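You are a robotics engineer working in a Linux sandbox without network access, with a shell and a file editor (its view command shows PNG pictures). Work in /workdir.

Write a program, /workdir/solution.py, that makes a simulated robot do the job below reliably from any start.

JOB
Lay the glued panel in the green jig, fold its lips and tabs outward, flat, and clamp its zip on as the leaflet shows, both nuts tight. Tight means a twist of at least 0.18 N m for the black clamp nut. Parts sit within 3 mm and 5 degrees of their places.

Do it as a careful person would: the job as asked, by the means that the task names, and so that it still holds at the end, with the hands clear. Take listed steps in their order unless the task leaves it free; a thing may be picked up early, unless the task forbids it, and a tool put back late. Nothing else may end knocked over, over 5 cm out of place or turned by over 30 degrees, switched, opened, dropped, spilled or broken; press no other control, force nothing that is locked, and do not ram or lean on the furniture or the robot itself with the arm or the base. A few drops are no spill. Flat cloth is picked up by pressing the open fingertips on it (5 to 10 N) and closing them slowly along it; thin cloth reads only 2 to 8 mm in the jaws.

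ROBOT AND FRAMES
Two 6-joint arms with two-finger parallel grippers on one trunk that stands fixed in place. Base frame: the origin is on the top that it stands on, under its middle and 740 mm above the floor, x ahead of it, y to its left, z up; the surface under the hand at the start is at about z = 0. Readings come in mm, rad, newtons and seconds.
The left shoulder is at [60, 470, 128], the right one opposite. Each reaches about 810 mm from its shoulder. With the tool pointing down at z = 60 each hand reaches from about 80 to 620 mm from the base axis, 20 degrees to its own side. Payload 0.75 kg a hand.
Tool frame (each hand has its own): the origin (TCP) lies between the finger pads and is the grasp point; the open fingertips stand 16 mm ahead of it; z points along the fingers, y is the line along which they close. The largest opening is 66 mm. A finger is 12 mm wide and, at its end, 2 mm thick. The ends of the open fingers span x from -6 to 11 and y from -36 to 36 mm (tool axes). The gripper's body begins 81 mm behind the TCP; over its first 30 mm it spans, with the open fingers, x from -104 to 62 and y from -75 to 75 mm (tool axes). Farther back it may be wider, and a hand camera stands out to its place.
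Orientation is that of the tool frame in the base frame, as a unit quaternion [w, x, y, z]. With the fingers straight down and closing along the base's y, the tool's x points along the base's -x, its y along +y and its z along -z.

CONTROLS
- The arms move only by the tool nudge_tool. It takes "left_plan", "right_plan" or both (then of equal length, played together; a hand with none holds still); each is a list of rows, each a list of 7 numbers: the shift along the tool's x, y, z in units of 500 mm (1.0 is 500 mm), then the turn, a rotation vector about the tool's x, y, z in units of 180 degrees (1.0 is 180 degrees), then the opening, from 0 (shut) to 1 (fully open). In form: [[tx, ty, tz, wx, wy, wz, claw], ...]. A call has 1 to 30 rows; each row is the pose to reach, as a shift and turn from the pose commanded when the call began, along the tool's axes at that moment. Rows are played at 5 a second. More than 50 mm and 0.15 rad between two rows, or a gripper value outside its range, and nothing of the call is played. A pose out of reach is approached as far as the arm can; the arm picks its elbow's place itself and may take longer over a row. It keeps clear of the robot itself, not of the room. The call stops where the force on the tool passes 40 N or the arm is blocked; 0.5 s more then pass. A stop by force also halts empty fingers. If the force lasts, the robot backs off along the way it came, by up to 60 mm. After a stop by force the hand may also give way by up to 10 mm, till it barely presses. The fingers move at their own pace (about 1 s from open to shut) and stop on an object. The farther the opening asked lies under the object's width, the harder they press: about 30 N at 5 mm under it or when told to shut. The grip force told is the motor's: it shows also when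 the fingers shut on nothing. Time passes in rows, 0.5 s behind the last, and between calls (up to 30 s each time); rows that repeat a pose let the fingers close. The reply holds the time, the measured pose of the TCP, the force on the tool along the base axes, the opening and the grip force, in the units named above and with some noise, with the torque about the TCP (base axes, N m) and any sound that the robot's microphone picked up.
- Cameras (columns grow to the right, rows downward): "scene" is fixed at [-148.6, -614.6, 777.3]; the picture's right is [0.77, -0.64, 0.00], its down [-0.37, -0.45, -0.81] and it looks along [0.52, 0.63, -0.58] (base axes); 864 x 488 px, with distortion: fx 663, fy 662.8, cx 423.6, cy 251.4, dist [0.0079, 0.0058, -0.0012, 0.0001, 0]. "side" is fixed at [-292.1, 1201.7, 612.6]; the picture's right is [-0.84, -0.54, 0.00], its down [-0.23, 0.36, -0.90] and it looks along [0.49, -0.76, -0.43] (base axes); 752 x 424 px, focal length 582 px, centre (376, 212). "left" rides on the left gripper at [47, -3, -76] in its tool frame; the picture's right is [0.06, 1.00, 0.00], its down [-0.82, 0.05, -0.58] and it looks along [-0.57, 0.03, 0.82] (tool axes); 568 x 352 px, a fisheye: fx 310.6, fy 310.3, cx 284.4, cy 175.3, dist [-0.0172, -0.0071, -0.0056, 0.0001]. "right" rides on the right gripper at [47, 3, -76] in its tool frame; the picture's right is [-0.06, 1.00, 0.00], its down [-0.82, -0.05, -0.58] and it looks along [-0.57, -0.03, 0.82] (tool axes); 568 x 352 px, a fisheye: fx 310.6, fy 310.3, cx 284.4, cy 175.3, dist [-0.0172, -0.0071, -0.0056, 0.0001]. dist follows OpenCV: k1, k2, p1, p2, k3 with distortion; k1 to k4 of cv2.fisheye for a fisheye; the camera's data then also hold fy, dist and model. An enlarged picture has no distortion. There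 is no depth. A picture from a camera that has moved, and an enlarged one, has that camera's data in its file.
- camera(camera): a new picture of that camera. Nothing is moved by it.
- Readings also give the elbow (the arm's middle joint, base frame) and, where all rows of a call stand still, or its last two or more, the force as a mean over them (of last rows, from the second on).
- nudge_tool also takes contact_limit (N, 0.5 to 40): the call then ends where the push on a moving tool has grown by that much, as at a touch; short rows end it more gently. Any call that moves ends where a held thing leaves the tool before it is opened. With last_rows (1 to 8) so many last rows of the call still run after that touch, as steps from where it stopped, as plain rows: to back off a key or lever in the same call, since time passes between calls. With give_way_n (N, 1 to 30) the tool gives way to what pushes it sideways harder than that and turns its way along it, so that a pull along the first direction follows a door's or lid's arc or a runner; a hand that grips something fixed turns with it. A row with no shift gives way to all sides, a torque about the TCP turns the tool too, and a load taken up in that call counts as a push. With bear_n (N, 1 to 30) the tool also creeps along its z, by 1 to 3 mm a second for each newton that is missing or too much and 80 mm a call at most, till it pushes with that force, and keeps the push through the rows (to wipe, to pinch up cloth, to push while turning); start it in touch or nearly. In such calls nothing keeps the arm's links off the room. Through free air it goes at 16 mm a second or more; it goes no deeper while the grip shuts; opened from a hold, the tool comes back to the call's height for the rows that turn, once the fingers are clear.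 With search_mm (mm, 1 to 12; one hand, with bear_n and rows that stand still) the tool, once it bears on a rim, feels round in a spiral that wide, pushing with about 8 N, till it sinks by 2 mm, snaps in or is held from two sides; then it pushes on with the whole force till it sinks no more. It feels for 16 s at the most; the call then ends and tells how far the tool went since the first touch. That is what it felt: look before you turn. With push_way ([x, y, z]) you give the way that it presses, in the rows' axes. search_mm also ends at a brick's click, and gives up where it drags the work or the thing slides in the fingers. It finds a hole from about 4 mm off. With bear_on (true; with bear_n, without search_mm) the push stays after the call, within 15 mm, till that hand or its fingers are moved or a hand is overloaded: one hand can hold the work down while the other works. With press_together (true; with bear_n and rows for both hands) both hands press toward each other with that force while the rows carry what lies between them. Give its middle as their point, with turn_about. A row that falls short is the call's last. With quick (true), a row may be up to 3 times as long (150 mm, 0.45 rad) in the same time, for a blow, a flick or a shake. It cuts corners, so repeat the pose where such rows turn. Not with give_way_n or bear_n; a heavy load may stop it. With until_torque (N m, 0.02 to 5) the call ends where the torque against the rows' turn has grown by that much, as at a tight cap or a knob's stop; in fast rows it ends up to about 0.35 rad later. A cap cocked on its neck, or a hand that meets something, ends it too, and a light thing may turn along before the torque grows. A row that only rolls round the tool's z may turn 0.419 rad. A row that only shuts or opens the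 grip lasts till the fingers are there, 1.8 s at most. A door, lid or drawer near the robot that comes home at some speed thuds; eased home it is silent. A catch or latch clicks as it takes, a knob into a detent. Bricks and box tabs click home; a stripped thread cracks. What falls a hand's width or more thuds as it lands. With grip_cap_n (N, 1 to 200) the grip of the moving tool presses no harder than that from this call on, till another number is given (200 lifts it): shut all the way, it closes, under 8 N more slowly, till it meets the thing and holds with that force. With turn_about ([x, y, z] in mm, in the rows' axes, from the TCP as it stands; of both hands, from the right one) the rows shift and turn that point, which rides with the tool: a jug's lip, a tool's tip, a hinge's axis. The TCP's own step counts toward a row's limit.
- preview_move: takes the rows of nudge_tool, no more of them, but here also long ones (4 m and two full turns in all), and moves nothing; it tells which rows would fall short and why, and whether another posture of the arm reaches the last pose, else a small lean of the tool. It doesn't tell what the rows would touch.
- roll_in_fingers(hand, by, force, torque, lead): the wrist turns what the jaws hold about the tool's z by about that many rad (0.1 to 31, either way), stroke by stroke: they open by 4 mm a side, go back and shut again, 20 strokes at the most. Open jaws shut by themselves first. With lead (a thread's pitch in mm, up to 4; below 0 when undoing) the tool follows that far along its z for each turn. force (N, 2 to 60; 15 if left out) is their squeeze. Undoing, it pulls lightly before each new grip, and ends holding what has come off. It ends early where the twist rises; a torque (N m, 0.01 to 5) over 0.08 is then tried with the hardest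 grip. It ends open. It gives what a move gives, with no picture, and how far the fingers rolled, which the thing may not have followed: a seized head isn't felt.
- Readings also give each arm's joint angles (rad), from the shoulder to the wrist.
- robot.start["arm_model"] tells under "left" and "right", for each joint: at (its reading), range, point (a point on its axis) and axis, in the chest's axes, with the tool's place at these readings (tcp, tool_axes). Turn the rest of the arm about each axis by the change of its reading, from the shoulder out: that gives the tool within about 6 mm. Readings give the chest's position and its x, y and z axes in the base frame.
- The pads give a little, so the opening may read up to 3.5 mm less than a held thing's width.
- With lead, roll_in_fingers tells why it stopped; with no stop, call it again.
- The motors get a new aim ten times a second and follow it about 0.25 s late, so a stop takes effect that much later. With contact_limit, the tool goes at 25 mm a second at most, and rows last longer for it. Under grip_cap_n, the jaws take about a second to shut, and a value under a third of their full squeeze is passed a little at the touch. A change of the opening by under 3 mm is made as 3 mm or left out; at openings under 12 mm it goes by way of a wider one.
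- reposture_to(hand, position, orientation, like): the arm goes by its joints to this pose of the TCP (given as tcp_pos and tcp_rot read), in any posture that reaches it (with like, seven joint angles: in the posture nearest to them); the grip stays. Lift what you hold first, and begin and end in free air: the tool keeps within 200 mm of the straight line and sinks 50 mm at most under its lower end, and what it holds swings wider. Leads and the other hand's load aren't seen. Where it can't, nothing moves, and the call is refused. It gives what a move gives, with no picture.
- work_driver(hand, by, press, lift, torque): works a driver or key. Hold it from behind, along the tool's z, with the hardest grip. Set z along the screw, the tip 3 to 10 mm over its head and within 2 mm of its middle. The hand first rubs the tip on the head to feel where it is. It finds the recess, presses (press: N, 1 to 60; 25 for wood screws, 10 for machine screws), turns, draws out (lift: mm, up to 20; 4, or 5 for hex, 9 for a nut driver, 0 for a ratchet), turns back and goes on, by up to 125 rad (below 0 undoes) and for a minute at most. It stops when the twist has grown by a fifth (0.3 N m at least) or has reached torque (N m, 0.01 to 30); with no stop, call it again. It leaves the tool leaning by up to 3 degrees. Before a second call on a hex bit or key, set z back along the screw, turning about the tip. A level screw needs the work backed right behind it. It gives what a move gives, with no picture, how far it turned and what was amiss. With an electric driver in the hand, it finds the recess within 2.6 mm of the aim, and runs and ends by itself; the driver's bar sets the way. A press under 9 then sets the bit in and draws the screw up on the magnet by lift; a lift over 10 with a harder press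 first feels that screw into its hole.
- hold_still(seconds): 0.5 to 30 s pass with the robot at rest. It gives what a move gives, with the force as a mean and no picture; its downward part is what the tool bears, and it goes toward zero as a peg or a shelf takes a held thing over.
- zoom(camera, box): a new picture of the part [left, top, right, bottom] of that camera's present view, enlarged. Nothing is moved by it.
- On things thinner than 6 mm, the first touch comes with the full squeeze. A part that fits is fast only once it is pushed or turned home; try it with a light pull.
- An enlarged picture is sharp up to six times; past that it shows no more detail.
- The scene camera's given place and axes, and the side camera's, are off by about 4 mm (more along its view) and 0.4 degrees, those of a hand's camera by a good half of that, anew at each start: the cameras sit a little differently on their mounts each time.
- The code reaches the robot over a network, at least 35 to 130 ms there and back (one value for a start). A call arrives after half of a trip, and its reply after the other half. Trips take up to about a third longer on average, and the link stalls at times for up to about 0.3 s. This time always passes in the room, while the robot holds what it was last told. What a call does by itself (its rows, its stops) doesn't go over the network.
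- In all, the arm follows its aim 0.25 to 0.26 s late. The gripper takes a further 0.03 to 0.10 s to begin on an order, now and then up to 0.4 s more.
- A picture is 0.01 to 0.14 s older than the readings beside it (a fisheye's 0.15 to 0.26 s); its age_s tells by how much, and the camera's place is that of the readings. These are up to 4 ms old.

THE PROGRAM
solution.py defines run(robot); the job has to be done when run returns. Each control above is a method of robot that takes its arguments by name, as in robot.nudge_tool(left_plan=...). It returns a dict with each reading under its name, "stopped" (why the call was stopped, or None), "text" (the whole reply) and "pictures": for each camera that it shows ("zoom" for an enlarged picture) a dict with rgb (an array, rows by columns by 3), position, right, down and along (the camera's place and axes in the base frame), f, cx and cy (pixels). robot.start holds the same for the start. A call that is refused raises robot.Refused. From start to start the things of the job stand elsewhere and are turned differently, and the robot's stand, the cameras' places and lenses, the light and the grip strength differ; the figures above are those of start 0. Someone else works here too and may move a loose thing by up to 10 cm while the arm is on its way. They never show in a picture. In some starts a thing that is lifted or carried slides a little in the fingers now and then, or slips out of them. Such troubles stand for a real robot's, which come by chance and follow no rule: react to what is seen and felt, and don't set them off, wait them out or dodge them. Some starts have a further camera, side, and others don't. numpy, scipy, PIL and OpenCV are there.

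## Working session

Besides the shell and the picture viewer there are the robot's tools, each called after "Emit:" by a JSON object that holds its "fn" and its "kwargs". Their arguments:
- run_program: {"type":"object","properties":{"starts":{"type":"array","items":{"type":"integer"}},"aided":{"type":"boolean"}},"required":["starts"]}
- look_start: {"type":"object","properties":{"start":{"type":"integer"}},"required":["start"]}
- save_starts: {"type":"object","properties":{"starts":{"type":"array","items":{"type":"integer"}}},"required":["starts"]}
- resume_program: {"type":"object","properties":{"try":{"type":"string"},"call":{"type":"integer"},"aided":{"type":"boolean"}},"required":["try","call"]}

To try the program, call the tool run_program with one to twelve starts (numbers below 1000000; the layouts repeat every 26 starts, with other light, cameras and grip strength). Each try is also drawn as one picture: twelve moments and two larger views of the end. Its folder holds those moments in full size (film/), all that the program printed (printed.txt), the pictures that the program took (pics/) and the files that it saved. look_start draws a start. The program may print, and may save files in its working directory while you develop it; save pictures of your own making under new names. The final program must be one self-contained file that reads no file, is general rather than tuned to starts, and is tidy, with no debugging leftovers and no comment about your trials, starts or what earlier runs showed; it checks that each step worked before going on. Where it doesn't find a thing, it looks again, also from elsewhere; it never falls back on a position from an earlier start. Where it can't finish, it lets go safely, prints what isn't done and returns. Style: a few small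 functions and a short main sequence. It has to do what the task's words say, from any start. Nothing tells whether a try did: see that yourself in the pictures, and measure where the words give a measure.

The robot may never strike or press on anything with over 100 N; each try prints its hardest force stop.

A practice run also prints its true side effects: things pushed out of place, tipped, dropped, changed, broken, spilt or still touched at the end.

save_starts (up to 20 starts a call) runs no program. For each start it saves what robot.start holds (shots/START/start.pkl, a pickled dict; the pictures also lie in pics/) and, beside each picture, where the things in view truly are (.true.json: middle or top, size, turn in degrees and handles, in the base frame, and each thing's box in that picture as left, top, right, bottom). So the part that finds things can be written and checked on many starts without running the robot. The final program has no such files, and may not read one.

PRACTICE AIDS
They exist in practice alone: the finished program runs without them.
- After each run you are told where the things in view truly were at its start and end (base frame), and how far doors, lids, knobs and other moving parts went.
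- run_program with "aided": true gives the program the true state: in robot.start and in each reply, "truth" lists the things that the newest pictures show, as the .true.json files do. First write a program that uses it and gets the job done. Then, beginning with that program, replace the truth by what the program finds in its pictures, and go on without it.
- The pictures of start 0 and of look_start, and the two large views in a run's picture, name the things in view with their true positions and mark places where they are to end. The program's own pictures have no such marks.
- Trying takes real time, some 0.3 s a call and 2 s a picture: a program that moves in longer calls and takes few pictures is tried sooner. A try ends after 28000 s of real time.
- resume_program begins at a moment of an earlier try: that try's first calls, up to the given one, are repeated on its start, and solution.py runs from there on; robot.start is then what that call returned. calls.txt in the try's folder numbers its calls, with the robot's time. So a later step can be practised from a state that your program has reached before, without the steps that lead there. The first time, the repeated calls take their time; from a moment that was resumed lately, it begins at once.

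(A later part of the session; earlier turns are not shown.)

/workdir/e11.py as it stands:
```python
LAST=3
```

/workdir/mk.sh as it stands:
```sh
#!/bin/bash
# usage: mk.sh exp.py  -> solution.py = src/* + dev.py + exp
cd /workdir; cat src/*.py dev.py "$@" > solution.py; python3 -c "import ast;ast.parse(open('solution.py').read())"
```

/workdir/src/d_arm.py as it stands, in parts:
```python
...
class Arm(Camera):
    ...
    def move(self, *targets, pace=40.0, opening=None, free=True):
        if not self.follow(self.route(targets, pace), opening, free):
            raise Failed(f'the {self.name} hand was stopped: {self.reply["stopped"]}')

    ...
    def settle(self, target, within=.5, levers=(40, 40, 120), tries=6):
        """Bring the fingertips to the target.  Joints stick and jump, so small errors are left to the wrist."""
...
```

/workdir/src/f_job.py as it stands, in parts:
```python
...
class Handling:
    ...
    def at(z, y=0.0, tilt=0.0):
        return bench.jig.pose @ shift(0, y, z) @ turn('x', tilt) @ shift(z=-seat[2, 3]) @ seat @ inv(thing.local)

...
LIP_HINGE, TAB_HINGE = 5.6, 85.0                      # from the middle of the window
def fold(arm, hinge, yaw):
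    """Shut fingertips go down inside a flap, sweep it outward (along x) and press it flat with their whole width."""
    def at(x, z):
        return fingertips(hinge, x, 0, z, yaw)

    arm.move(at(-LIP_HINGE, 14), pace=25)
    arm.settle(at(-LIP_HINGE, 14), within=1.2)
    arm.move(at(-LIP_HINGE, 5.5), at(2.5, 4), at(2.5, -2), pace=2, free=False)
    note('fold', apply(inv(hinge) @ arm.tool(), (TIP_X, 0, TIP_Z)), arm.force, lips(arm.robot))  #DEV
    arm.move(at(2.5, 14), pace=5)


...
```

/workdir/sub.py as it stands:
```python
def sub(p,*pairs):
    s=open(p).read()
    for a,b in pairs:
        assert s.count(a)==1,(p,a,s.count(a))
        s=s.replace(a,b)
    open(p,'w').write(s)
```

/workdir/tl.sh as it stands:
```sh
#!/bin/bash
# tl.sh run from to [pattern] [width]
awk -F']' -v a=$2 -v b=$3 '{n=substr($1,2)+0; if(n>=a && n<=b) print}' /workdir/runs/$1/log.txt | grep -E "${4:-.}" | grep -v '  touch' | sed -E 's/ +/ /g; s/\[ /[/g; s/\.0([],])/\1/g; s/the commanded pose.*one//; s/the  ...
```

```bash
cd /workdir; for r in 066 067 068 069 070; do for d in runs/${r}_start*; do echo -n "$(basename $d) "; grep -E '\] fold ' $d/log.txt | head -2 | sed -E 's/ +/ /g; s/\[ /[/g; s/^\[[0-9]+\] fold//' | awk '{printf "%s | ", $0}' | sed -E 's/\] \[[^]]*\] \[/] [/g'; grep -c 'lie flat' $d/log.txt; done; done
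```

```text
066_start39  [2. 0.87 0.81] [68.0, 68.0, 68.0, -0.0] |  [-0.98 -0.77 0.96] [68.0, -0.0, 68.0, -0.0] | 0
066_start40  [-0.46 -2.37 1.82] [68.0, 67.3, 68.0, -0.0] |  [0.36 -0.38 2.04] [68.0, -0.0, 68.0, -0.0] | 0
066_start41  [0.47 -1.25 3.02] [68.0, 65.1, 68.0, -0.0] |  [-3.85 -1.24 2.8 ] [68.0, -0.0, 68.0, -0.0] | 0
066_start42  [1.72 -1.13 2.73] [68.0, 68.0, 68.0, -0.0] |  [-1.94 -0.37 2.63] [68.0, -0.0, 68.0, -0.0] | 0
066_start43  [0.17 -1.06 1.59] [68.0, 68.0, 68.0, -0.0] |  [-0.75 0.23 1.6 ] [68.0, -0.0, 68.0, -0.0] | 0
066_start44  [1.29 -2.48 1.19] [68.0, 65.0, 68.0, -0.0] |  [-1.16 0.39 1.29] [68.0, -0.0, 68.0, -0.0] | 0
067_start138  [-0.73 -1.72 1.53] [68.0, 68.0, 68.0, -0.0] |  [-3.31 0.14 1.57] [68.0, -0.0, 68.0, -0.0] | 0
067_start41  [-0.23 -0.55 2.84] [68.0, 68.0, 68.0, -0.0] |  [-0.42 -0.46 2.76] [68.0, -0.0, 68.0, -0.0] | 0
067_start65  [-0.57 -1.14 1.02] [68.0, 68.0, 68.0, -0.0] |  [0.2 -0.44 1.15] [68.0, -0.0, 68.0, -0.0] | 0
067_start66  [1.94 -0.23 2.03] [68.0, 68.0, 68.0, -0.0] |  [0.06 0.56 1.73] [68.0, -0.0, 68.0, -0.0] | 0
067_start67  [-0.77 -2.7 3.29] [68.0, 66.4, 68.0, -0.0] |  [-1.11 0.1 3.1 ] [68.0, -0.0, 68.0, -0.0] | 0
067_start68  [0.54 -1.18 2.75] [68.0, 61.7, 68.0, -0.0] |  [-3.56 0.42 2.65] [68.0, -0.0, 68.0, -0.0] | 0
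067_start69  [0.6 -2.04 1.72] [68.0, 68.0, 68.0, -0.0] |  [-0.47 0.54 1.66] [68.0, -0.0, 68.0, -0.0] | 0
067_start70  [-0.76 -2.53 1.28] [68.0, 58.5, 68.0, -0.0] |  [-1. 1.89 1.35] [68.0, -0.0, 68.0, -0.0] | 0
068_start130  [-0.37 -2.27 1.55] [68.0, 60.4, 68.0, -0.0] |  [0.26 -0.04 1.68] [68.0, -0.0, 68.0, -0.0] | 1
068_start131  [-0.14 -1.77 2.02] [68.0, 67.6, 68.0, -0.0] |  [-1.5 0.63 2.12] [68.0, -0.0, 68.0, -0.0] | 0
068_start132  [-0.42 -1.59 1.32] [68.0, 61.5, 68.0, -0.0] |  [0.32 0.87 1.39] [68.0, -0.0, 68.0, -0.0] | 0
068_start133  [0.99 -2.34 1.86] [68.0, 68.0, 68.0, -0.0] |  [-2.08 -0.8 1.65] [68.0, -0.0, 68.0, -0.0] | 0
068_start134  [0.06 -1.17 2.29] [68.0, 67.4, 68.0, -0.0] |  [-0.61 -0.09 2.29] [68.0, -0.0, 68.0, -0.0] | 0
068_start135  [0.95 -0.86 2.89] [68.0, 67.9, 68.0, -0.0] |  [-0.45 1.03 2.77] [68.0, -0.0, 68.0, -0.0] | 0
068_start136  [1.04 -0.62 2.2 ] [68.0, 68.0, 68.0, -0.0] |  [-2.63 -0.82 2.13] [68.0, -0.0, 68.0, -0.0] | 0
068_start137  [-0.86 -1.46 3.04] [68.0, 60.0, 68.0, -0.0] |  [-2.49 -0.3 2.93] [68.0, -0.0, 68.0, -0.0] | 0
068_start139  [-0.48 -0.79 1.95] [68.0, 68.0, 68.0, -0.0] |  [1.19 0.79 1.87] [68.0, -0.0, 68.0, -0.0] | 0
068_start140  [-2.33 -1.43 2.97] [68.0, 12.7, 68.0, -0.0] |  [-1.44 0.37 2.75] [68.0, -0.0, 68.0, -0.0] | 0
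068_start141  [0.49 -1.98 3.14] [68.0, 65.4, 68.0, -0.0] |  [-1.03 -0.07 3.12] [68.0, -0.0, 68.0, -0.0] | 0
068_start142  [1.31 -1.48 1.36] [68.0, 68.0, 68.0, -0.0] |  [1.47 0.61 1.51] [68.0, -0.0, 68.0, -0.0] | 0
069_start132  [0.36 -1.14 1.43] [68.0, 66.3, 68.0, -0.0] |  [-0.73 -0.48 1.33] [68.0, -0.0, 68.0, -0.0] | 0
069_start143  [0.38 0.55 0.89] [68.0, 68.0, 68.0, -0.0] |  [-1.16 0.2 1.2 ] [68.0, -0.0, 68.0, -0.0] | 0
069_start144  [2.28 -1.89 1.84] [68.0, 59.4, 68.0, -0.0] |  [-1.48 0.4 2. ] [68.0, -0.0, 68.0, -0.0] | 0
069_start145  [0.93 -2.61 3.48] [68.0, 63.8, 68.0, -0.0] |  [-3.67 -2.54 3.23] [68.0, -0.0, 68.0, -0.0] | 0
069_start146  [-0.15 -1.98 3.12] [68.0, 57.4, 68.0, -0.0] |  [-2.04 1.43 2.97] [68.0, -0.0, 68.0, -0.0] | 1
069_start147  [3.25 -0.64 1.61] [68.0, 68.0, 68.0, -0.0] |  [-0.07 1.12 1.43] [68.0, -0.0, 68.0, -0.0] | 0
069_start148  [-0.1 -1.33 1.38] [68.0, 68.0, 68.0, -0.0] |  [-1.35 0.29 1.25] [68.0, -0.0, 68.0, -0.0] | 0
069_start156  [0.2 -2.81 1.69] [68.0, 68.0, 68.0, -0.0] |  [-2.23 -1.32 1.73] [68.0, -0.0, 68.0, -0.0] | 0
069_start157  [0.49 -2.02 2.27] [68.0, 68.0, 68.0, -0.0] |  [-2.8 -0.11 2.16] [68.0, -0.0, 68.0, -0.0] | 0
069_start158  [0.62 -1.51 0.99] [68.0, 68.0, 68.0, -0.0] |  [-1.22 0.94 0.94] [68.0, -0.0, 68.0, -0.0] | 0
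069_start159  [-0.25 -1.85 1.51] [68.0, 66.6, 68.0, -0.0] |  [-0.62 1.44 1.44] [68.0, -0.0, 68.0, -0.0] | 0
069_start160  [-0.6 0.59 2.93] [68.0, 67.9, 68.0, -0.0] |  [-0.89 0.31 2.93] [68.0, -0.0, 68.0, -0.0] | 0
070_start130  [2.25 -0.26 1.45] [68.0, 67.3, 68.0, -0.0] |  [1.94 -0.83 1.81] [68.0, -0.0, 68.0, -0.0] | 0
070_start138  [1.75 0.21 1.72] [68.0, 110.0, 68.0, -0.0] |  [-1.06 0.42 6.74] [68.0, 84.1, 68.0, -0.0] | 1
070_start140  [3.69 -1. 2.36] [68.0, 110.0, 68.0, -0.0] |  [1.49 0.02 2.57] [68.0, -0.0, 68.0, -0.0] | 0
070_start146  [0.39 -1.86 3.09] [68.0, 55.4, 68.0, -0.0] |  [1. -0.49 2.89] [68.0, -0.0, 68.0, -0.0] | 0
070_start161  [2.29 -0.75 2.53] [68.0, 68.0, 68.0, -0.0] |  [2.06 0.15 2.55] [68.0, -0.0, 68.0, -0.0] | 0
070_start41  [0.29 -0.82 3.33] [68.0, 36.0, 68.0, -0.0] |  [0.84 -1.34 3.15] [68.0, -0.0, 68.0, -0.0] | 0
```

```bash
cd /workdir; ./tl.sh 068_start130 55 125 'fold|setback|seated' 200; echo; ./tl.sh 069_start146 55 125 'fold|setback|seated' 200; diff <(cat bak/src_068/f_job.py) src/f_job.py
```

```text
[63] seated? panel [-0.44 0.5 0.29 -0.13 -0.34 0.2 ] TRUE [305, 165, 21] y-90.0 t0 [20, 21]
[67] fold [-0.37 -2.27 1.55] [-13.2 9.4 9. ] [68, 60.4, 68, -0]
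[70] fold [0.26 -0.04 1.68] [3.5 -2. 14.1] [68, -0, 68, -0]
[73] fold [-0.2 -0.24 1.23] [1.4 -2.7 14.5] [-0, -0, 68, -0]
[78] fold [-2.6 2.73 -0.13] [-12.4 24. 9.7] [-0, -0, 0.1, -0]
[81] folded -1 2.7 51/72 e33/51 s-0.25 [[-1.17 -1.28 -1.35]] [-0, -0, -0, -0]
[83] folded 1 5.0 44/66 e22/43 s0.41 [[-1.39 -0.98 -0.06]] [-0, -0, -0, -0]
[83] setback the lips and tabs don't all lie flat
[91] seated? panel [-0.16 -0.9 0.39 -0.12 -0.29 -0.68] TRUE [305, 164, 21] y-91.0 t0 [20, 21]
[94] fold [0.51 -2.16 1.12] [-10.9 10.1 7.3] [-0, -0, -0, -0]
[97] fold [-0.37 0.18 1.41] [5.2 -2. 16.6] [-0, -0, -0, -0]
[100] fold [-0.31 -0.81 0.92] [1.3 -4.6 16.3] [-0, -0, -0, -0]
[106] fold [1.21 2.78 1.75] [-5.9 11.6 4.1] [-0, -0, -0, -0]
[109] folded -1 0.2 66/73 e43/50 s0.04 [[-1.38 -1.31 -1.4 ]] [-0, -0, -0, -0]
[111] folded 1 0.4 65/67 e41/43 s-0.07 [[-1.34 -1.05 -1.41]] [-0, -0, -0, -0]
[111] checkpoint lay the panel and fold its flaps

[62] seated? panel [0.39 0.7 0.31 -0.12 -0.42 0.1 ] TRUE [305, 116, 21] y-90.0 t0 [20, 21]
[65] fold [-0.15 -1.98 3.12] [-10.8 8.9 6.8] [68, 57.4, 68, -0]
[69] fold [-2.04 1.43 2.97] [8.3 -6.9 9.1] [68, -0, 68, -0]
[73] fold [-1.61 0.45 2.98] [2.2 -6.2 17.1] [-0, -0, 68, -0]
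[79] fold [-4.03 2.72 0.44] [-12.8 26.8 7.1] [-0, -0, -0, -0]
[82] folded -1 3.9 46/67 e28/47 s-0.19 [[-0.87 -1.13 -1.23]] [-0, -0, -0, -0]
[84] folded 1 5.4 33/60 e15/41 s0.12 [[-1.21 -0.85 -0.48]] [-0, -0, -0, -0]
[84] setback the lips and tabs don't all lie flat
[92] seated? panel [0.11 -0.84 0.34 -0.07 -0.51 -0.44] TRUE [305, 114, 21] y-90.0 t0 [20, 21]
[95] fold [-0.51 -2.26 2.77] [-13.3 13.2 10.2] [-0, -0, -0, -0]
[99] fold [-1.79 0.25 2.69] [4.2 -1. 6. ] [-0, -0, -0, -0]
[102] fold [-0.67 -1.5 2.54] [2.7 -6.4 17.2] [-0, -0, -0, -0]
[106] fold [2.06 1.08 2.25] [-10. 18.4 5.8] [-0, -0, -0, -0]
[109] folded -1 0.2 60/68 e40/48 s0.04 [[-1.2 -1.12 -1.32]] [-0, -0, -0, -0]
[111] folded 1 0.0 57/60 e38/41 s-0.01 [[-1.12 -1.06 -1.29]] [-0, -0, -0, -0]
[111] checkpoint lay the panel and fold its flaps
161c161,162
<         last = at(seat[2, 3] + 2, 2 * side, (-1.5 if thing.model is ZIP else -.5) * side)
---
>         spare = max(2, how.floor - tips_of(last))
>         last = at(seat[2, 3] + spare, 2 * side, -side * np.degrees((spare - 1) / thing.model.corners[:, 1].max()))
256c257
<     arm.move(at(-LIP_HINGE, 5.5), at(-2, 3.5), at(2, -2), pace=2, free=False)
---
>     arm.move(at(-LIP_HINGE, 5.5), at(2.5, 4), at(2.5, -2), pace=2, free=False)
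258c259
<     arm.move(at(2, 14), pace=5)
---
>     arm.move(at(2.5, 14), pace=5)
282a284
>     bench.panel.doubt([1, 1, 0, 0, 0, .5])
```

```bash
cd /workdir; python3 - <<'E'
from sub import sub
sub('src/f_job.py',
("""    arm.move(at(-LIP_HINGE, 14), pace=25)
    arm.settle(at(-LIP_HINGE, 14), within=1.2)
    arm.move(at(-LIP_HINGE, 5.5), at(2.5, 4), at(2.5, -2), pace=2, free=False)
""","""    arm.move(at(-3.5, 14), pace=25)
    arm.settle(at(-3.5, 14), within=1.2)
    arm.move(at(-3.5, 5.5), at(2.5, 4), at(2.5, -2), pace=2, free=False)
"""))
E
./mk.sh e11.py
```

```text
(no output)
```

Emit:
{"fn": "run_program", "kwargs": {"starts": [138,140,41,130,146,117,118,119,120,121,122,162], "aided": true}}

```text
start 138: the program ran to its end; ended at 197 s after 97 calls; force stops 0; side effects: none; picture: runs/071_start138/film.png
truly, at the start (base frame, mm): glued purse panel middle [287.0, 515.0, 15.0], turned -101.0 degrees; black zip middle [397.0, -34.0, 17.0], turned -19.0 degrees; white stiffener frame middle [375.0, -96.0, 15.0], turned -19.0 degrees; red press pad middle [438.0, 215.0, 17.0], turned -90.0 degrees; press bar middle [502.0, 215.0, 18.0], turned -90.0 degrees; black clamp nut middle [479.0, 526.0, 8.0], turned 110.0 degrees; black clamp nut middle [248.0, 236.0, 8.0], turned -157.0 degrees; letter m type middle [442.0, -433.0, 20.0], turned -90.0 degrees; letter r type middle [388.0, -411.0, 20.0], turned 90.0 degrees; type board middle [415.0, -455.0, 5.0], turned -90.0 degrees; letter t type middle [442.0, -389.0, 20.0], turned -90.0 degrees; letter e type middle [388.0, -367.0, 20.0], turned -90.0 degrees; leaflet middle [609.0, -455.0, 133.0], turned -90.0 degrees; slotted plate middle [370.0, -265.0, 17.0], turned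 0.0 degrees; plate rest middle [370.0, -265.0, 7.0], turned -90.0 degrees; upper window lip middle [324.0, 508.0, 19.0], turned to 68.0 degrees (shut 0.0, open 110.0)
truly, at the end (base frame, mm): glued purse panel middle [306.0, 214.0, 21.0], turned -90.0 degrees; black zip middle [397.0, -34.0, 17.0], turned -19.0 degrees; white stiffener frame middle [375.0, -96.0, 15.0], turned -19.0 degrees; red press pad middle [438.0, 215.0, 17.0], turned -90.0 degrees; press bar middle [502.0, 215.0, 18.0], turned -90.0 degrees; black clamp nut middle [479.0, 526.0, 8.0], turned 110.0 degrees; black clamp nut middle [179.0, 234.0, 8.0], turned -157.0 degrees; panel rest middle [287.0, 515.0, 7.0], turned -101.0 degrees; letter r type middle [388.0, -411.0, 20.0], turned 90.0 degrees; letter e type middle [388.0, -367.0, 20.0], turned -90.0 degrees; type board middle [415.0, -455.0, 5.0], turned -90.0 degrees; letter m type middle [442.0, -433.0, 20.0], turned -90.0 degrees; first end tab middle [336.0, 302.0, 22.0], turned to -0.0 degrees (shut 0.0, open 110.0); letter t type middle [442.0, -389.0, 20.0], turned -90.0 degrees; slotted plate middle [370.0, -265.0, 17.0], turned 0.0 degrees; plate rest middle [370.0, -265.0, 7.0], turned -90.0 degrees
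truly, parts that move: upper window lip turns from 0 (shut) to 110 (open) degrees: 68 at the start, -0 to 68 on the way, -0 at the end; lower window lip turns from 0 (shut) to 110 (open) degrees: 68 at the start, -0 to 68 on the way, -0 at the end; second end tab turns from 0 (shut) to 110 (open) degrees: 68 at the start, -0 to 68 on the way, -0 at the end; first end tab turns from 0 (shut) to 110 (open) degrees: 68 at the start, -0 to 68 on the way, -0 at the end

start 140: the program ran to its end; ended at 218 s after 118 calls; force stops 0; side effects: none; picture: runs/071_start140/film.png
truly, at the start (base frame, mm): glued purse panel middle [299.0, 475.0, 15.0], turned -82.0 degrees; black zip middle [196.0, -60.0, 17.0], turned -9.0 degrees; white stiffener frame middle [185.0, -125.0, 15.0], turned -9.0 degrees; red press pad middle [376.0, 145.0, 17.0], turned -90.0 degrees; press bar middle [440.0, 145.0, 18.0], turned -90.0 degrees; black clamp nut middle [177.0, 357.0, 8.0], turned 15.0 degrees; black clamp nut middle [497.0, 444.0, 8.0], turned 108.0 degrees; letter m type middle [392.0, -483.0, 20.0], turned -90.0 degrees; letter t type middle [392.0, -439.0, 20.0], turned -90.0 degrees; letter r type middle [338.0, -461.0, 20.0], turned 90.0 degrees; leaflet middle [559.0, -505.0, 133.0], turned -90.0 degrees; letter e type middle [338.0, -417.0, 20.0], turned -90.0 degrees; type board middle [365.0, -505.0, 5.0], turned -90.0 degrees; slotted plate middle [320.0, -315.0, 17.0], turned 0.0 degrees; plate rest middle [320.0, -315.0, 7.0], turned -90.0 degrees; lower window lip middle [322.0, 479.0, 19.0], turned to 68.0 degrees (shut 0.0, open 110.0)
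truly, at the end (base frame, mm): glued purse panel middle [255.0, 164.0, 21.0], turned -90.0 degrees; black zip middle [196.0, -60.0, 17.0], turned -9.0 degrees; white stiffener frame middle [185.0, -125.0, 15.0], turned -9.0 degrees; red press pad middle [376.0, 145.0, 17.0], turned -90.0 degrees; press bar middle [440.0, 145.0, 18.0], turned -90.0 degrees; black clamp nut middle [177.0, 357.0, 8.0], turned 15.0 degrees; black clamp nut middle [497.0, 444.0, 8.0], turned 108.0 degrees; letter r type middle [338.0, -461.0, 20.0], turned 90.0 degrees; letter e type middle [338.0, -417.0, 20.0], turned -90.0 degrees; panel rest middle [299.0, 475.0, 7.0], turned -82.0 degrees; letter m type middle [392.0, -483.0, 20.0], turned -90.0 degrees; letter t type middle [392.0, -439.0, 20.0], turned -90.0 degrees; type board middle [365.0, -505.0, 5.0], turned -90.0 degrees; slotted plate middle [320.0, -315.0, 17.0], turned 0.0 degrees; plate rest middle [320.0, -315.0, 7.0], turned -90.0 degrees; leaflet middle [559.0, -505.0, 133.0], turned -90.0 degrees
truly, parts that move: lower window lip turns from 0 (shut) to 110 (open) degrees: 68 at the start, -0 to 68 on the way, -0 at the end; upper window lip turns from 0 (shut) to 110 (open) degrees: 68 at the start, -0 to 68 on the way, -0 at the end; second end tab turns from 0 (shut) to 110 (open) degrees: 68 at the start, -0 to 68 on the way, -0 at the end; first end tab turns from 0 (shut) to 110 (open) degrees: 68 at the start, -0 to 68 on the way, -0 at the end

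start 41: the program ran to its end; ended at 168 s after 85 calls; force stops 0; side effects: none; picture: runs/071_start41/film.png
truly, at the start (base frame, mm): glued purse panel middle [287.0, 427.0, 15.0], turned -84.0 degrees; black zip middle [263.0, -145.0, 17.0], turned 10.0 degrees; white stiffener frame middle [275.0, -210.0, 15.0], turned 10.0 degrees; red press pad middle [429.0, 95.0, 17.0], turned -88.0 degrees; press bar middle [493.0, 98.0, 18.0], turned -88.0 degrees; black clamp nut middle [403.0, 345.0, 8.0], turned -91.0 degrees; black clamp nut middle [568.0, 457.0, 8.0], turned 107.0 degrees; letter e type middle [388.0, -467.0, 20.0], turned -90.0 degrees; letter r type middle [388.0, -511.0, 20.0], turned 90.0 degrees; letter t type middle [442.0, -489.0, 20.0], turned -90.0 degrees; letter m type middle [442.0, -533.0, 20.0], turned -90.0 degrees; slotted plate middle [370.0, -365.0, 17.0], turned 0.0 degrees; type board middle [415.0, -555.0, 5.0], turned -90.0 degrees; plate rest middle [370.0, -365.0, 7.0], turned -90.0 degrees; leaflet middle [609.0, -555.0, 133.0], turned -90.0 degrees; lower window lip middle [311.0, 429.0, 19.0], turned to 68.0 degrees (shut 0.0, open 110.0)
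truly, at the end (base frame, mm): glued purse panel middle [305.0, 115.0, 21.0], turned -90.0 degrees; black zip middle [263.0, -145.0, 17.0], turned 10.0 degrees; white stiffener frame middle [275.0, -210.0, 15.0], turned 10.0 degrees; red press pad middle [429.0, 95.0, 17.0], turned -88.0 degrees; press bar middle [493.0, 98.0, 18.0], turned -88.0 degrees; black clamp nut middle [403.0, 345.0, 8.0], turned -91.0 degrees; black clamp nut middle [568.0, 457.0, 8.0], turned 107.0 degrees; panel rest middle [287.0, 427.0, 7.0], turned -84.0 degrees; letter e type middle [388.0, -467.0, 20.0], turned -90.0 degrees; letter r type middle [388.0, -511.0, 20.0], turned 90.0 degrees; slotted plate middle [370.0, -365.0, 17.0], turned 0.0 degrees; plate rest middle [370.0, -365.0, 7.0], turned -90.0 degrees; letter t type middle [442.0, -489.0, 20.0], turned -90.0 degrees; letter m type middle [442.0, -533.0, 20.0], turned -90.0 degrees; type board middle [415.0, -555.0, 5.0], turned -90.0 degrees; first end tab middle [336.0, 203.0, 22.0], turned to -0.0 degrees (shut 0.0, open 110.0)
truly, parts that move: lower window lip turns from 0 (shut) to 110 (open) degrees: 68 at the start, -0 to 68 on the way, -0 at the end; upper window lip turns from 0 (shut) to 110 (open) degrees: 68 at the start, -0 to 68 on the way, -0 at the end; second end tab turns from 0 (shut) to 110 (open) degrees: 68 at the start, -0 to 68 on the way, 0 at the end; first end tab turns from 0 (shut) to 110 (open) degrees: 68 at the start, -0 to 68 on the way, -0 at the end

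start 130: the program ran to its end; ended at 170 s after 86 calls; force stops 0; side effects: none; picture: runs/071_start130/film.png
truly, at the start (base frame, mm): glued purse panel middle [341.0, 488.0, 15.0], turned -89.0 degrees; black zip middle [383.0, -82.0, 17.0], turned -19.0 degrees; white stiffener frame middle [362.0, -144.0, 15.0], turned -19.0 degrees; red press pad middle [438.0, 169.0, 17.0], turned -92.0 degrees; press bar middle [502.0, 168.0, 18.0], turned -92.0 degrees; black clamp nut middle [187.0, 311.0, 8.0], turned 86.0 degrees; black clamp nut middle [575.0, 447.0, 8.0], turned 150.0 degrees; letter r type middle [388.0, -461.0, 20.0], turned 90.0 degrees; letter m type middle [442.0, -483.0, 20.0], turned -90.0 degrees; letter e type middle [388.0, -417.0, 20.0], turned -90.0 degrees; letter t type middle [442.0, -439.0, 20.0], turned -90.0 degrees; type board middle [415.0, -505.0, 5.0], turned -90.0 degrees; leaflet middle [609.0, -505.0, 133.0], turned -90.0 degrees; slotted plate middle [370.0, -315.0, 17.0], turned 0.0 degrees; plate rest middle [370.0, -315.0, 7.0], turned -90.0 degrees; lower window lip middle [365.0, 489.0, 19.0], turned to 68.0 degrees (shut 0.0, open 110.0)
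truly, at the end (base frame, mm): glued purse panel middle [306.0, 164.0, 21.0], turned -90.0 degrees; black zip middle [383.0, -82.0, 17.0], turned -19.0 degrees; white stiffener frame middle [362.0, -144.0, 15.0], turned -19.0 degrees; red press pad middle [438.0, 169.0, 17.0], turned -92.0 degrees; press bar middle [502.0, 168.0, 18.0], turned -92.0 degrees; black clamp nut middle [187.0, 311.0, 8.0], turned 86.0 degrees; black clamp nut middle [575.0, 447.0, 8.0], turned 150.0 degrees; panel rest middle [341.0, 488.0, 7.0], turned -89.0 degrees; letter r type middle [388.0, -461.0, 20.0], turned 90.0 degrees; letter e type middle [388.0, -417.0, 20.0], turned -90.0 degrees; type board middle [415.0, -505.0, 5.0], turned -90.0 degrees; letter m type middle [442.0, -483.0, 20.0], turned -90.0 degrees; letter t type middle [442.0, -439.0, 20.0], turned -90.0 degrees; slotted plate middle [370.0, -315.0, 17.0], turned 0.0 degrees; plate rest middle [370.0, -315.0, 7.0], turned -90.0 degrees; first end tab middle [336.0, 252.0, 22.0], turned to -0.0 degrees (shut 0.0, open 110.0)
truly, parts that move: lower window lip turns from 0 (shut) to 110 (open) degrees: 68 at the start, -0 to 68 on the way, -0 at the end; upper window lip turns from 0 (shut) to 110 (open) degrees: 68 at the start, -0 to 68 on the way, -0 at the end; second end tab turns from 0 (shut) to 110 (open) degrees: 68 at the start, -0 to 68 on the way, -0 at the end; first end tab turns from 0 (shut) to 110 (open) degrees: 68 at the start, -0 to 68 on the way, -0 at the end

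start 146: the program ran to its end; ended at 225 s after 109 calls; force stops 0; side effects: none; picture: runs/071_start146/film.png
truly, at the start (base frame, mm): glued purse panel middle [328.0, 406.0, 15.0], turned -87.0 degrees; black zip middle [345.0, -126.0, 17.0], turned -16.0 degrees; white stiffener frame middle [326.0, -189.0, 15.0], turned -16.0 degrees; red press pad middle [426.0, 97.0, 17.0], turned -89.0 degrees; press bar middle [490.0, 98.0, 18.0], turned -89.0 degrees; black clamp nut middle [489.0, 318.0, 8.0], turned -174.0 degrees; black clamp nut middle [468.0, 396.0, 8.0], turned 141.0 degrees; zip rest middle [335.0, -157.0, 7.0], turned -106.0 degrees; bar rest middle [458.0, 98.0, 7.0], turned -89.0 degrees; lower window lip middle [352.0, 407.0, 19.0], turned to 68.0 degrees (shut 0.0, open 110.0); upper window lip middle [365.0, 408.0, 19.0], turned to 68.0 degrees (shut 0.0, open 110.0); panel rest middle [328.0, 406.0, 7.0], turned -87.0 degrees; first end tab middle [354.0, 494.0, 18.0], turned to 68.0 degrees (shut 0.0, open 110.0); leaflet middle [632.0, 79.0, 133.0], turned -89.0 degrees; slotted plate middle [370.0, -365.0, 17.0], turned 0.0 degrees; plate rest middle [370.0, -365.0, 7.0], turned -90.0 degrees
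truly, at the end (base frame, mm): glued purse panel middle [305.0, 114.0, 21.0], turned -90.0 degrees; black zip middle [345.0, -126.0, 17.0], turned -16.0 degrees; white stiffener frame middle [326.0, -189.0, 15.0], turned -16.0 degrees; red press pad middle [426.0, 97.0, 17.0], turned -89.0 degrees; press bar middle [490.0, 98.0, 18.0], turned -89.0 degrees; black clamp nut middle [489.0, 318.0, 8.0], turned -174.0 degrees; black clamp nut middle [468.0, 396.0, 8.0], turned 141.0 degrees; letter e type middle [388.0, -467.0, 20.0], turned -90.0 degrees; letter r type middle [388.0, -511.0, 20.0], turned 90.0 degrees; panel rest middle [328.0, 406.0, 7.0], turned -87.0 degrees; slotted plate middle [370.0, -365.0, 17.0], turned 0.0 degrees; plate rest middle [370.0, -365.0, 7.0], turned -90.0 degrees; letter t type middle [442.0, -489.0, 20.0], turned -90.0 degrees; letter m type middle [442.0, -533.0, 20.0], turned -90.0 degrees; type board middle [415.0, -555.0, 5.0], turned -90.0 degrees; first end tab middle [336.0, 202.0, 22.0], turned to -0.0 degrees (shut 0.0, open 110.0)
truly, parts that move: lower window lip turns from 0 (shut) to 110 (open) degrees: 68 at the start, -0 to 68 on the way, -0 at the end; upper window lip turns from 0 (shut) to 110 (open) degrees: 68 at the start, -0 to 68 on the way, -0 at the end; first end tab turns from 0 (shut) to 110 (open) degrees: 68 at the start, -0 to 68 on the way, -0 at the end; second end tab turns from 0 (shut) to 110 (open) degrees: 68 at the start, -0 to 68 on the way, -0 at the end

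start 117: the program ran to its end; ended at 167 s after 83 calls; force stops 0; side effects: none; picture: runs/071_start117/film.png
truly, at the start (base frame, mm): glued purse panel middle [262.0, 396.0, 15.0], turned -81.0 degrees; black zip middle [360.0, -141.0, 17.0], turned -4.0 degrees; white stiffener frame middle [355.0, -207.0, 15.0], turned -4.0 degrees; red press pad middle [436.0, 108.0, 17.0], turned -91.0 degrees; press bar middle [500.0, 107.0, 18.0], turned -91.0 degrees; black clamp nut middle [381.0, 466.0, 8.0], turned -14.0 degrees; black clamp nut middle [451.0, 340.0, 8.0], turned 118.0 degrees; upper window lip middle [299.0, 401.0, 19.0], turned to 68.0 degrees (shut 0.0, open 110.0); lower window lip middle [286.0, 399.0, 19.0], turned to 68.0 degrees (shut 0.0, open 110.0); zip rest middle [358.0, -174.0, 7.0], turned -94.0 degrees; panel rest middle [262.0, 396.0, 7.0], turned -81.0 degrees; first end tab middle [279.0, 485.0, 18.0], turned to 68.0 degrees (shut 0.0, open 110.0); bar rest middle [468.0, 108.0, 7.0], turned -91.0 degrees; leaflet middle [638.0, 122.0, 133.0], turned -88.0 degrees; slotted plate middle [370.0, -365.0, 17.0], turned 0.0 degrees; plate rest middle [370.0, -365.0, 7.0], turned -90.0 degrees
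truly, at the end (base frame, mm): glued purse panel middle [304.0, 116.0, 21.0], turned -90.0 degrees; black zip middle [360.0, -141.0, 17.0], turned -4.0 degrees; white stiffener frame middle [355.0, -207.0, 15.0], turned -4.0 degrees; red press pad middle [436.0, 108.0, 17.0], turned -91.0 degrees; press bar middle [500.0, 107.0, 18.0], turned -91.0 degrees; black clamp nut middle [381.0, 466.0, 8.0], turned -14.0 degrees; black clamp nut middle [451.0, 340.0, 8.0], turned 118.0 degrees; letter e type middle [388.0, -467.0, 20.0], turned -90.0 degrees; letter r type middle [388.0, -511.0, 20.0], turned 90.0 degrees; panel rest middle [262.0, 396.0, 7.0], turned -81.0 degrees; slotted plate middle [370.0, -365.0, 17.0], turned 0.0 degrees; letter t type middle [442.0, -489.0, 20.0], turned -90.0 degrees; plate rest middle [370.0, -365.0, 7.0], turned -90.0 degrees; letter m type middle [442.0, -533.0, 20.0], turned -90.0 degrees; type board middle [415.0, -555.0, 5.0], turned -90.0 degrees; first end tab middle [335.0, 203.0, 22.0], turned to -0.0 degrees (shut 0.0, open 110.0)
truly, parts that move: upper window lip turns from 0 (shut) to 110 (open) degrees: 68 at the start, -0 to 68 on the way, -0 at the end; lower window lip turns from 0 (shut) to 110 (open) degrees: 68 at the start, -0 to 68 on the way, -0 at the end; first end tab turns from 0 (shut) to 110 (open) degrees: 68 at the start, -0 to 68 on the way, -0 at the end; second end tab turns from 0 (shut) to 110 (open) degrees: 68 at the start, -0 to 68 on the way, 0 at the end

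start 118: the program ran to its end; ended at 165 s after 80 calls; force stops 0; side effects: none; picture: runs/071_start118/film.png
truly, at the start (base frame, mm): glued purse panel middle [236.0, 408.0, 15.0], turned -91.0 degrees; black zip middle [239.0, -131.0, 17.0], turned 7.0 degrees; white stiffener frame middle [247.0, -196.0, 15.0], turned 7.0 degrees; red press pad middle [430.0, 137.0, 17.0], turned -94.0 degrees; press bar middle [494.0, 132.0, 18.0], turned -94.0 degrees; black clamp nut middle [542.0, 424.0, 8.0], turned -76.0 degrees; black clamp nut middle [481.0, 444.0, 8.0], turned 104.0 degrees; letter e type middle [388.0, -467.0, 20.0], turned -90.0 degrees; letter r type middle [388.0, -511.0, 20.0], turned 90.0 degrees; letter t type middle [442.0, -489.0, 20.0], turned -90.0 degrees; letter m type middle [442.0, -533.0, 20.0], turned -90.0 degrees; slotted plate middle [370.0, -365.0, 17.0], turned 0.0 degrees; type board middle [415.0, -555.0, 5.0], turned -90.0 degrees; plate rest middle [370.0, -365.0, 7.0], turned -90.0 degrees; leaflet middle [609.0, -555.0, 133.0], turned -90.0 degrees; upper window lip middle [273.0, 407.0, 19.0], turned to 68.0 degrees (shut 0.0, open 110.0)
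truly, at the end (base frame, mm): glued purse panel middle [305.0, 114.0, 21.0], turned -90.0 degrees; black zip middle [239.0, -131.0, 17.0], turned 7.0 degrees; white stiffener frame middle [247.0, -196.0, 15.0], turned 7.0 degrees; red press pad middle [430.0, 137.0, 17.0], turned -94.0 degrees; press bar middle [494.0, 132.0, 18.0], turned -94.0 degrees; black clamp nut middle [542.0, 424.0, 8.0], turned -76.0 degrees; black clamp nut middle [481.0, 444.0, 8.0], turned 104.0 degrees; letter e type middle [388.0, -467.0, 20.0], turned -90.0 degrees; letter r type middle [388.0, -511.0, 20.0], turned 90.0 degrees; panel rest middle [236.0, 408.0, 7.0], turned -91.0 degrees; slotted plate middle [370.0, -365.0, 17.0], turned 0.0 degrees; plate rest middle [370.0, -365.0, 7.0], turned -90.0 degrees; letter t type middle [442.0, -489.0, 20.0], turned -90.0 degrees; letter m type middle [442.0, -533.0, 20.0], turned -90.0 degrees; type board middle [415.0, -555.0, 5.0], turned -90.0 degrees; first end tab middle [336.0, 201.0, 22.0], turned to -0.0 degrees (shut 0.0, open 110.0)
truly, parts that move: upper window lip turns from 0 (shut) to 110 (open) degrees: 68 at the start, -0 to 68 on the way, -0 at the end; lower window lip turns from 0 (shut) to 110 (open) degrees: 68 at the start, -0 to 68 on the way, -0 at the end; second end tab turns from 0 (shut) to 110 (open) degrees: 68 at the start, -0 to 68 on the way, -0 at the end; first end tab turns from 0 (shut) to 110 (open) degrees: 68 at the start, -0 to 68 on the way, -0 at the end

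start 119: the program ran to its end; ended at 158 s after 82 calls; force stops 0; side effects: none; picture: runs/071_start119/film.png
truly, at the start (base frame, mm): glued purse panel middle [287.0, 427.0, 15.0], turned -84.0 degrees; black zip middle [263.0, -145.0, 17.0], turned 10.0 degrees; white stiffener frame middle [275.0, -210.0, 15.0], turned 10.0 degrees; red press pad middle [429.0, 95.0, 17.0], turned -88.0 degrees; press bar middle [493.0, 98.0, 18.0], turned -88.0 degrees; black clamp nut middle [403.0, 345.0, 8.0], turned -91.0 degrees; black clamp nut middle [568.0, 457.0, 8.0], turned 107.0 degrees; letter e type middle [388.0, -467.0, 20.0], turned -90.0 degrees; letter r type middle [388.0, -511.0, 20.0], turned 90.0 degrees; letter t type middle [442.0, -489.0, 20.0], turned -90.0 degrees; letter m type middle [442.0, -533.0, 20.0], turned -90.0 degrees; slotted plate middle [370.0, -365.0, 17.0], turned 0.0 degrees; type board middle [415.0, -555.0, 5.0], turned -90.0 degrees; plate rest middle [370.0, -365.0, 7.0], turned -90.0 degrees; leaflet middle [609.0, -555.0, 133.0], turned -90.0 degrees; lower window lip middle [311.0, 429.0, 19.0], turned to 68.0 degrees (shut 0.0, open 110.0)
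truly, at the end (base frame, mm): glued purse panel middle [305.0, 114.0, 21.0], turned -90.0 degrees; black zip middle [263.0, -145.0, 17.0], turned 10.0 degrees; white stiffener frame middle [275.0, -210.0, 15.0], turned 10.0 degrees; red press pad middle [429.0, 95.0, 17.0], turned -88.0 degrees; press bar middle [493.0, 98.0, 18.0], turned -88.0 degrees; black clamp nut middle [403.0, 345.0, 8.0], turned -91.0 degrees; black clamp nut middle [568.0, 457.0, 8.0], turned 107.0 degrees; panel rest middle [287.0, 427.0, 7.0], turned -84.0 degrees; letter e type middle [388.0, -467.0, 20.0], turned -90.0 degrees; letter r type middle [388.0, -511.0, 20.0], turned 90.0 degrees; slotted plate middle [370.0, -365.0, 17.0], turned 0.0 degrees; plate rest middle [370.0, -365.0, 7.0], turned -90.0 degrees; letter t type middle [442.0, -489.0, 20.0], turned -90.0 degrees; letter m type middle [442.0, -533.0, 20.0], turned -90.0 degrees; type board middle [415.0, -555.0, 5.0], turned -90.0 degrees; first end tab middle [336.0, 202.0, 22.0], turned to -0.0 degrees (shut 0.0, open 110.0)
truly, parts that move: lower window lip turns from 0 (shut) to 110 (open) degrees: 68 at the start, -0 to 68 on the way, -0 at the end; upper window lip turns from 0 (shut) to 110 (open) degrees: 68 at the start, -0 to 68 on the way, -0 at the end; second end tab turns from 0 (shut) to 110 (open) degrees: 68 at the start, -0 to 68 on the way, -0 at the end; first end tab turns from 0 (shut) to 110 (open) degrees: 68 at the start, -0 to 68 on the way, -0 at the end

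start 120: the program ran to its end; ended at 163 s after 80 calls; force stops 0; side effects: none; picture: runs/071_start120/film.png
truly, at the start (base frame, mm): glued purse panel middle [328.0, 406.0, 15.0], turned -87.0 degrees; black zip middle [345.0, -126.0, 17.0], turned -16.0 degrees; white stiffener frame middle [326.0, -189.0, 15.0], turned -16.0 degrees; red press pad middle [426.0, 97.0, 17.0], turned -89.0 degrees; press bar middle [490.0, 98.0, 18.0], turned -89.0 degrees; black clamp nut middle [489.0, 318.0, 8.0], turned -174.0 degrees; black clamp nut middle [468.0, 396.0, 8.0], turned 141.0 degrees; lower window lip middle [352.0, 407.0, 19.0], turned to 68.0 degrees (shut 0.0, open 110.0); upper window lip middle [365.0, 408.0, 19.0], turned to 68.0 degrees (shut 0.0, open 110.0); panel rest middle [328.0, 406.0, 7.0], turned -87.0 degrees; first end tab middle [354.0, 494.0, 18.0], turned to 68.0 degrees (shut 0.0, open 110.0); zip rest middle [335.0, -157.0, 7.0], turned -106.0 degrees; bar rest middle [458.0, 98.0, 7.0], turned -89.0 degrees; leaflet middle [632.0, 79.0, 133.0], turned -89.0 degrees; slotted plate middle [370.0, -365.0, 17.0], turned 0.0 degrees; plate rest middle [370.0, -365.0, 7.0], turned -90.0 degrees
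truly, at the end (base frame, mm): glued purse panel middle [305.0, 115.0, 21.0], turned -90.0 degrees; black zip middle [345.0, -126.0, 17.0], turned -16.0 degrees; white stiffener frame middle [326.0, -189.0, 15.0], turned -16.0 degrees; red press pad middle [426.0, 97.0, 17.0], turned -89.0 degrees; press bar middle [490.0, 98.0, 18.0], turned -89.0 degrees; black clamp nut middle [489.0, 318.0, 8.0], turned -174.0 degrees; black clamp nut middle [468.0, 396.0, 8.0], turned 141.0 degrees; letter e type middle [388.0, -467.0, 20.0], turned -90.0 degrees; letter r type middle [388.0, -511.0, 20.0], turned 90.0 degrees; panel rest middle [328.0, 406.0, 7.0], turned -87.0 degrees; slotted plate middle [370.0, -365.0, 17.0], turned 0.0 degrees; plate rest middle [370.0, -365.0, 7.0], turned -90.0 degrees; letter t type middle [442.0, -489.0, 20.0], turned -90.0 degrees; letter m type middle [442.0, -533.0, 20.0], turned -90.0 degrees; type board middle [415.0, -555.0, 5.0], turned -90.0 degrees; first end tab middle [336.0, 202.0, 22.0], turned to -0.0 degrees (shut 0.0, open 110.0)
truly, parts that move: lower window lip turns from 0 (shut) to 110 (open) degrees: 68 at the start, -0 to 68 on the way, -0 at the end; upper window lip turns from 0 (shut) to 110 (open) degrees: 68 at the start, -0 to 68 on the way, -0 at the end; first end tab turns from 0 (shut) to 110 (open) degrees: 68 at the start, -0 to 68 on the way, -0 at the end; second end tab turns from 0 (shut) to 110 (open) degrees: 68 at the start, -0 to 68 on the way, -0 at the end

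start 121: the program ran to its end; ended at 166 s after 84 calls; force stops 0; side effects: none; picture: runs/071_start121/film.png
truly, at the start (base frame, mm): glued purse panel middle [251.0, 453.0, 15.0], turned -88.0 degrees; black zip middle [413.0, -71.0, 17.0], turned -13.0 degrees; white stiffener frame middle [398.0, -136.0, 15.0], turned -13.0 degrees; red press pad middle [438.0, 165.0, 17.0], turned -90.0 degrees; press bar middle [502.0, 165.0, 18.0], turned -90.0 degrees; black clamp nut middle [430.0, 356.0, 8.0], turned -73.0 degrees; black clamp nut middle [382.0, 415.0, 8.0], turned -16.0 degrees; letter r type middle [388.0, -461.0, 20.0], turned 90.0 degrees; letter m type middle [442.0, -483.0, 20.0], turned -90.0 degrees; letter e type middle [388.0, -417.0, 20.0], turned -90.0 degrees; letter t type middle [442.0, -439.0, 20.0], turned -90.0 degrees; type board middle [415.0, -505.0, 5.0], turned -90.0 degrees; leaflet middle [609.0, -505.0, 133.0], turned -90.0 degrees; slotted plate middle [370.0, -315.0, 17.0], turned 0.0 degrees; upper window lip middle [288.0, 454.0, 19.0], turned to 68.0 degrees (shut 0.0, open 110.0); lower window lip middle [275.0, 453.0, 19.0], turned to 68.0 degrees (shut 0.0, open 110.0)
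truly, at the end (base frame, mm): glued purse panel middle [305.0, 164.0, 21.0], turned -90.0 degrees; black zip middle [413.0, -71.0, 17.0], turned -13.0 degrees; white stiffener frame middle [398.0, -136.0, 15.0], turned -13.0 degrees; red press pad middle [438.0, 165.0, 17.0], turned -90.0 degrees; press bar middle [502.0, 165.0, 18.0], turned -90.0 degrees; black clamp nut middle [430.0, 356.0, 8.0], turned -73.0 degrees; black clamp nut middle [382.0, 415.0, 8.0], turned -16.0 degrees; panel rest middle [251.0, 453.0, 7.0], turned -88.0 degrees; letter r type middle [388.0, -461.0, 20.0], turned 90.0 degrees; letter e type middle [388.0, -417.0, 20.0], turned -90.0 degrees; type board middle [415.0, -505.0, 5.0], turned -90.0 degrees; letter m type middle [442.0, -483.0, 20.0], turned -90.0 degrees; letter t type middle [442.0, -439.0, 20.0], turned -90.0 degrees; slotted plate middle [370.0, -315.0, 17.0], turned 0.0 degrees; plate rest middle [370.0, -315.0, 7.0], turned -90.0 degrees; first end tab middle [336.0, 251.0, 22.0], turned to -0.0 degrees (shut 0.0, open 110.0)
truly, parts that move: upper window lip turns from 0 (shut) to 110 (open) degrees: 68 at the start, -0 to 68 on the way, -0 at the end; lower window lip turns from 0 (shut) to 110 (open) degrees: 68 at the start, -0 to 68 on the way, -0 at the end; second end tab turns from 0 (shut) to 110 (open) degrees: 68 at the start, -0 to 68 on the way, -0 at the end; first end tab turns from 0 (shut) to 110 (open) degrees: 68 at the start, -0 to 68 on the way, -0 at the end

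start 122: the program ran to its end; ended at 170 s after 87 calls; force stops 0; side effects: none; picture: runs/071_start122/film.png
truly, at the start (base frame, mm): glued purse panel middle [343.0, 412.0, 15.0], turned -91.0 degrees; black zip middle [360.0, -105.0, 17.0], turned -3.0 degrees; white stiffener frame middle [357.0, -170.0, 15.0], turned -3.0 degrees; red press pad middle [433.0, 105.0, 17.0], turned -87.0 degrees; press bar middle [497.0, 109.0, 18.0], turned -87.0 degrees; black clamp nut middle [462.0, 460.0, 8.0], turned -143.0 degrees; black clamp nut middle [513.0, 479.0, 8.0], turned 178.0 degrees; letter e type middle [388.0, -467.0, 20.0], turned -90.0 degrees; letter r type middle [388.0, -511.0, 20.0], turned 90.0 degrees; letter t type middle [442.0, -489.0, 20.0], turned -90.0 degrees; letter m type middle [442.0, -533.0, 20.0], turned -90.0 degrees; slotted plate middle [370.0, -365.0, 17.0], turned 0.0 degrees; type board middle [415.0, -555.0, 5.0], turned -90.0 degrees; plate rest middle [370.0, -365.0, 7.0], turned -90.0 degrees; leaflet middle [609.0, -555.0, 133.0], turned -90.0 degrees; lower window lip middle [367.0, 412.0, 19.0], turned to 68.0 degrees (shut 0.0, open 110.0)
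truly, at the end (base frame, mm): glued purse panel middle [305.0, 116.0, 21.0], turned -90.0 degrees; black zip middle [360.0, -105.0, 17.0], turned -3.0 degrees; white stiffener frame middle [357.0, -170.0, 15.0], turned -3.0 degrees; red press pad middle [433.0, 105.0, 17.0], turned -87.0 degrees; press bar middle [497.0, 109.0, 18.0], turned -87.0 degrees; black clamp nut middle [462.0, 460.0, 8.0], turned -143.0 degrees; black clamp nut middle [513.0, 479.0, 8.0], turned 178.0 degrees; letter e type middle [388.0, -467.0, 20.0], turned -90.0 degrees; letter r type middle [388.0, -511.0, 20.0], turned 90.0 degrees; panel rest middle [343.0, 412.0, 7.0], turned -91.0 degrees; slotted plate middle [370.0, -365.0, 17.0], turned 0.0 degrees; plate rest middle [370.0, -365.0, 7.0], turned -90.0 degrees; letter t type middle [442.0, -489.0, 20.0], turned -90.0 degrees; letter m type middle [442.0, -533.0, 20.0], turned -90.0 degrees; type board middle [415.0, -555.0, 5.0], turned -90.0 degrees; first end tab middle [335.0, 203.0, 22.0], turned to -0.0 degrees (shut 0.0, open 110.0)
truly, parts that move: lower window lip turns from 0 (shut) to 110 (open) degrees: 68 at the start, -0 to 68 on the way, -0 at the end; upper window lip turns from 0 (shut) to 110 (open) degrees: 68 at the start, -0 to 68 on the way, -0 at the end; second end tab turns from 0 (shut) to 110 (open) degrees: 68 at the start, -0 to 68 on the way, -0 at the end; first end tab turns from 0 (shut) to 110 (open) degrees: 68 at the start, -0 to 68 on the way, -0 at the end

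start 162: the program ran to its end; ended at 185 s after 91 calls; force stops 0; side effects: none; picture: runs/071_start162/film.png
truly, at the start (base frame, mm): glued purse panel middle [276.0, 423.0, 15.0], turned -104.0 degrees; black zip middle [324.0, -134.0, 17.0], turned 25.0 degrees; white stiffener frame middle [351.0, -194.0, 15.0], turned 25.0 degrees; red press pad middle [438.0, 115.0, 17.0], turned -90.0 degrees; press bar middle [502.0, 115.0, 18.0], turned -90.0 degrees; black clamp nut middle [444.0, 322.0, 8.0], turned -79.0 degrees; black clamp nut middle [447.0, 408.0, 8.0], turned 74.0 degrees; letter e type middle [388.0, -467.0, 20.0], turned -90.0 degrees; letter r type middle [388.0, -511.0, 20.0], turned 90.0 degrees; letter t type middle [442.0, -489.0, 20.0], turned -90.0 degrees; letter m type middle [442.0, -533.0, 20.0], turned -90.0 degrees; slotted plate middle [370.0, -365.0, 17.0], turned 0.0 degrees; type board middle [415.0, -555.0, 5.0], turned -90.0 degrees; plate rest middle [370.0, -365.0, 7.0], turned -90.0 degrees; leaflet middle [609.0, -555.0, 133.0], turned -90.0 degrees; upper window lip middle [312.0, 414.0, 19.0], turned to 68.0 degrees (shut 0.0, open 110.0)
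truly, at the end (base frame, mm): glued purse panel middle [305.0, 114.0, 21.0], turned -90.0 degrees; black zip middle [324.0, -134.0, 17.0], turned 25.0 degrees; white stiffener frame middle [351.0, -194.0, 15.0], turned 25.0 degrees; red press pad middle [438.0, 115.0, 17.0], turned -90.0 degrees; press bar middle [502.0, 115.0, 18.0], turned -90.0 degrees; black clamp nut middle [444.0, 322.0, 8.0], turned -79.0 degrees; black clamp nut middle [447.0, 408.0, 8.0], turned 74.0 degrees; panel rest middle [276.0, 423.0, 7.0], turned -104.0 degrees; letter e type middle [388.0, -467.0, 20.0], turned -90.0 degrees; letter r type middle [388.0, -511.0, 20.0], turned 90.0 degrees; slotted plate middle [370.0, -365.0, 17.0], turned 0.0 degrees; plate rest middle [370.0, -365.0, 7.0], turned -90.0 degrees; letter t type middle [442.0, -489.0, 20.0], turned -90.0 degrees; letter m type middle [442.0, -533.0, 20.0], turned -90.0 degrees; type board middle [415.0, -555.0, 5.0], turned -90.0 degrees; first end tab middle [336.0, 201.0, 22.0], turned to -0.0 degrees (shut 0.0, open 110.0)
truly, parts that move: upper window lip turns from 0 (shut) to 110 (open) degrees: 68 at the start, -0 to 68 on the way, -0 at the end; lower window lip turns from 0 (shut) to 110 (open) degrees: 68 at the start, -0 to 68 on the way, -0 at the end; second end tab turns from 0 (shut) to 110 (open) degrees: 68 at the start, -0 to 68 on the way, -0 at the end; first end tab turns from 0 (shut) to 110 (open) degrees: 68 at the start, -0 to 68 on the way, -0 at the end
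```

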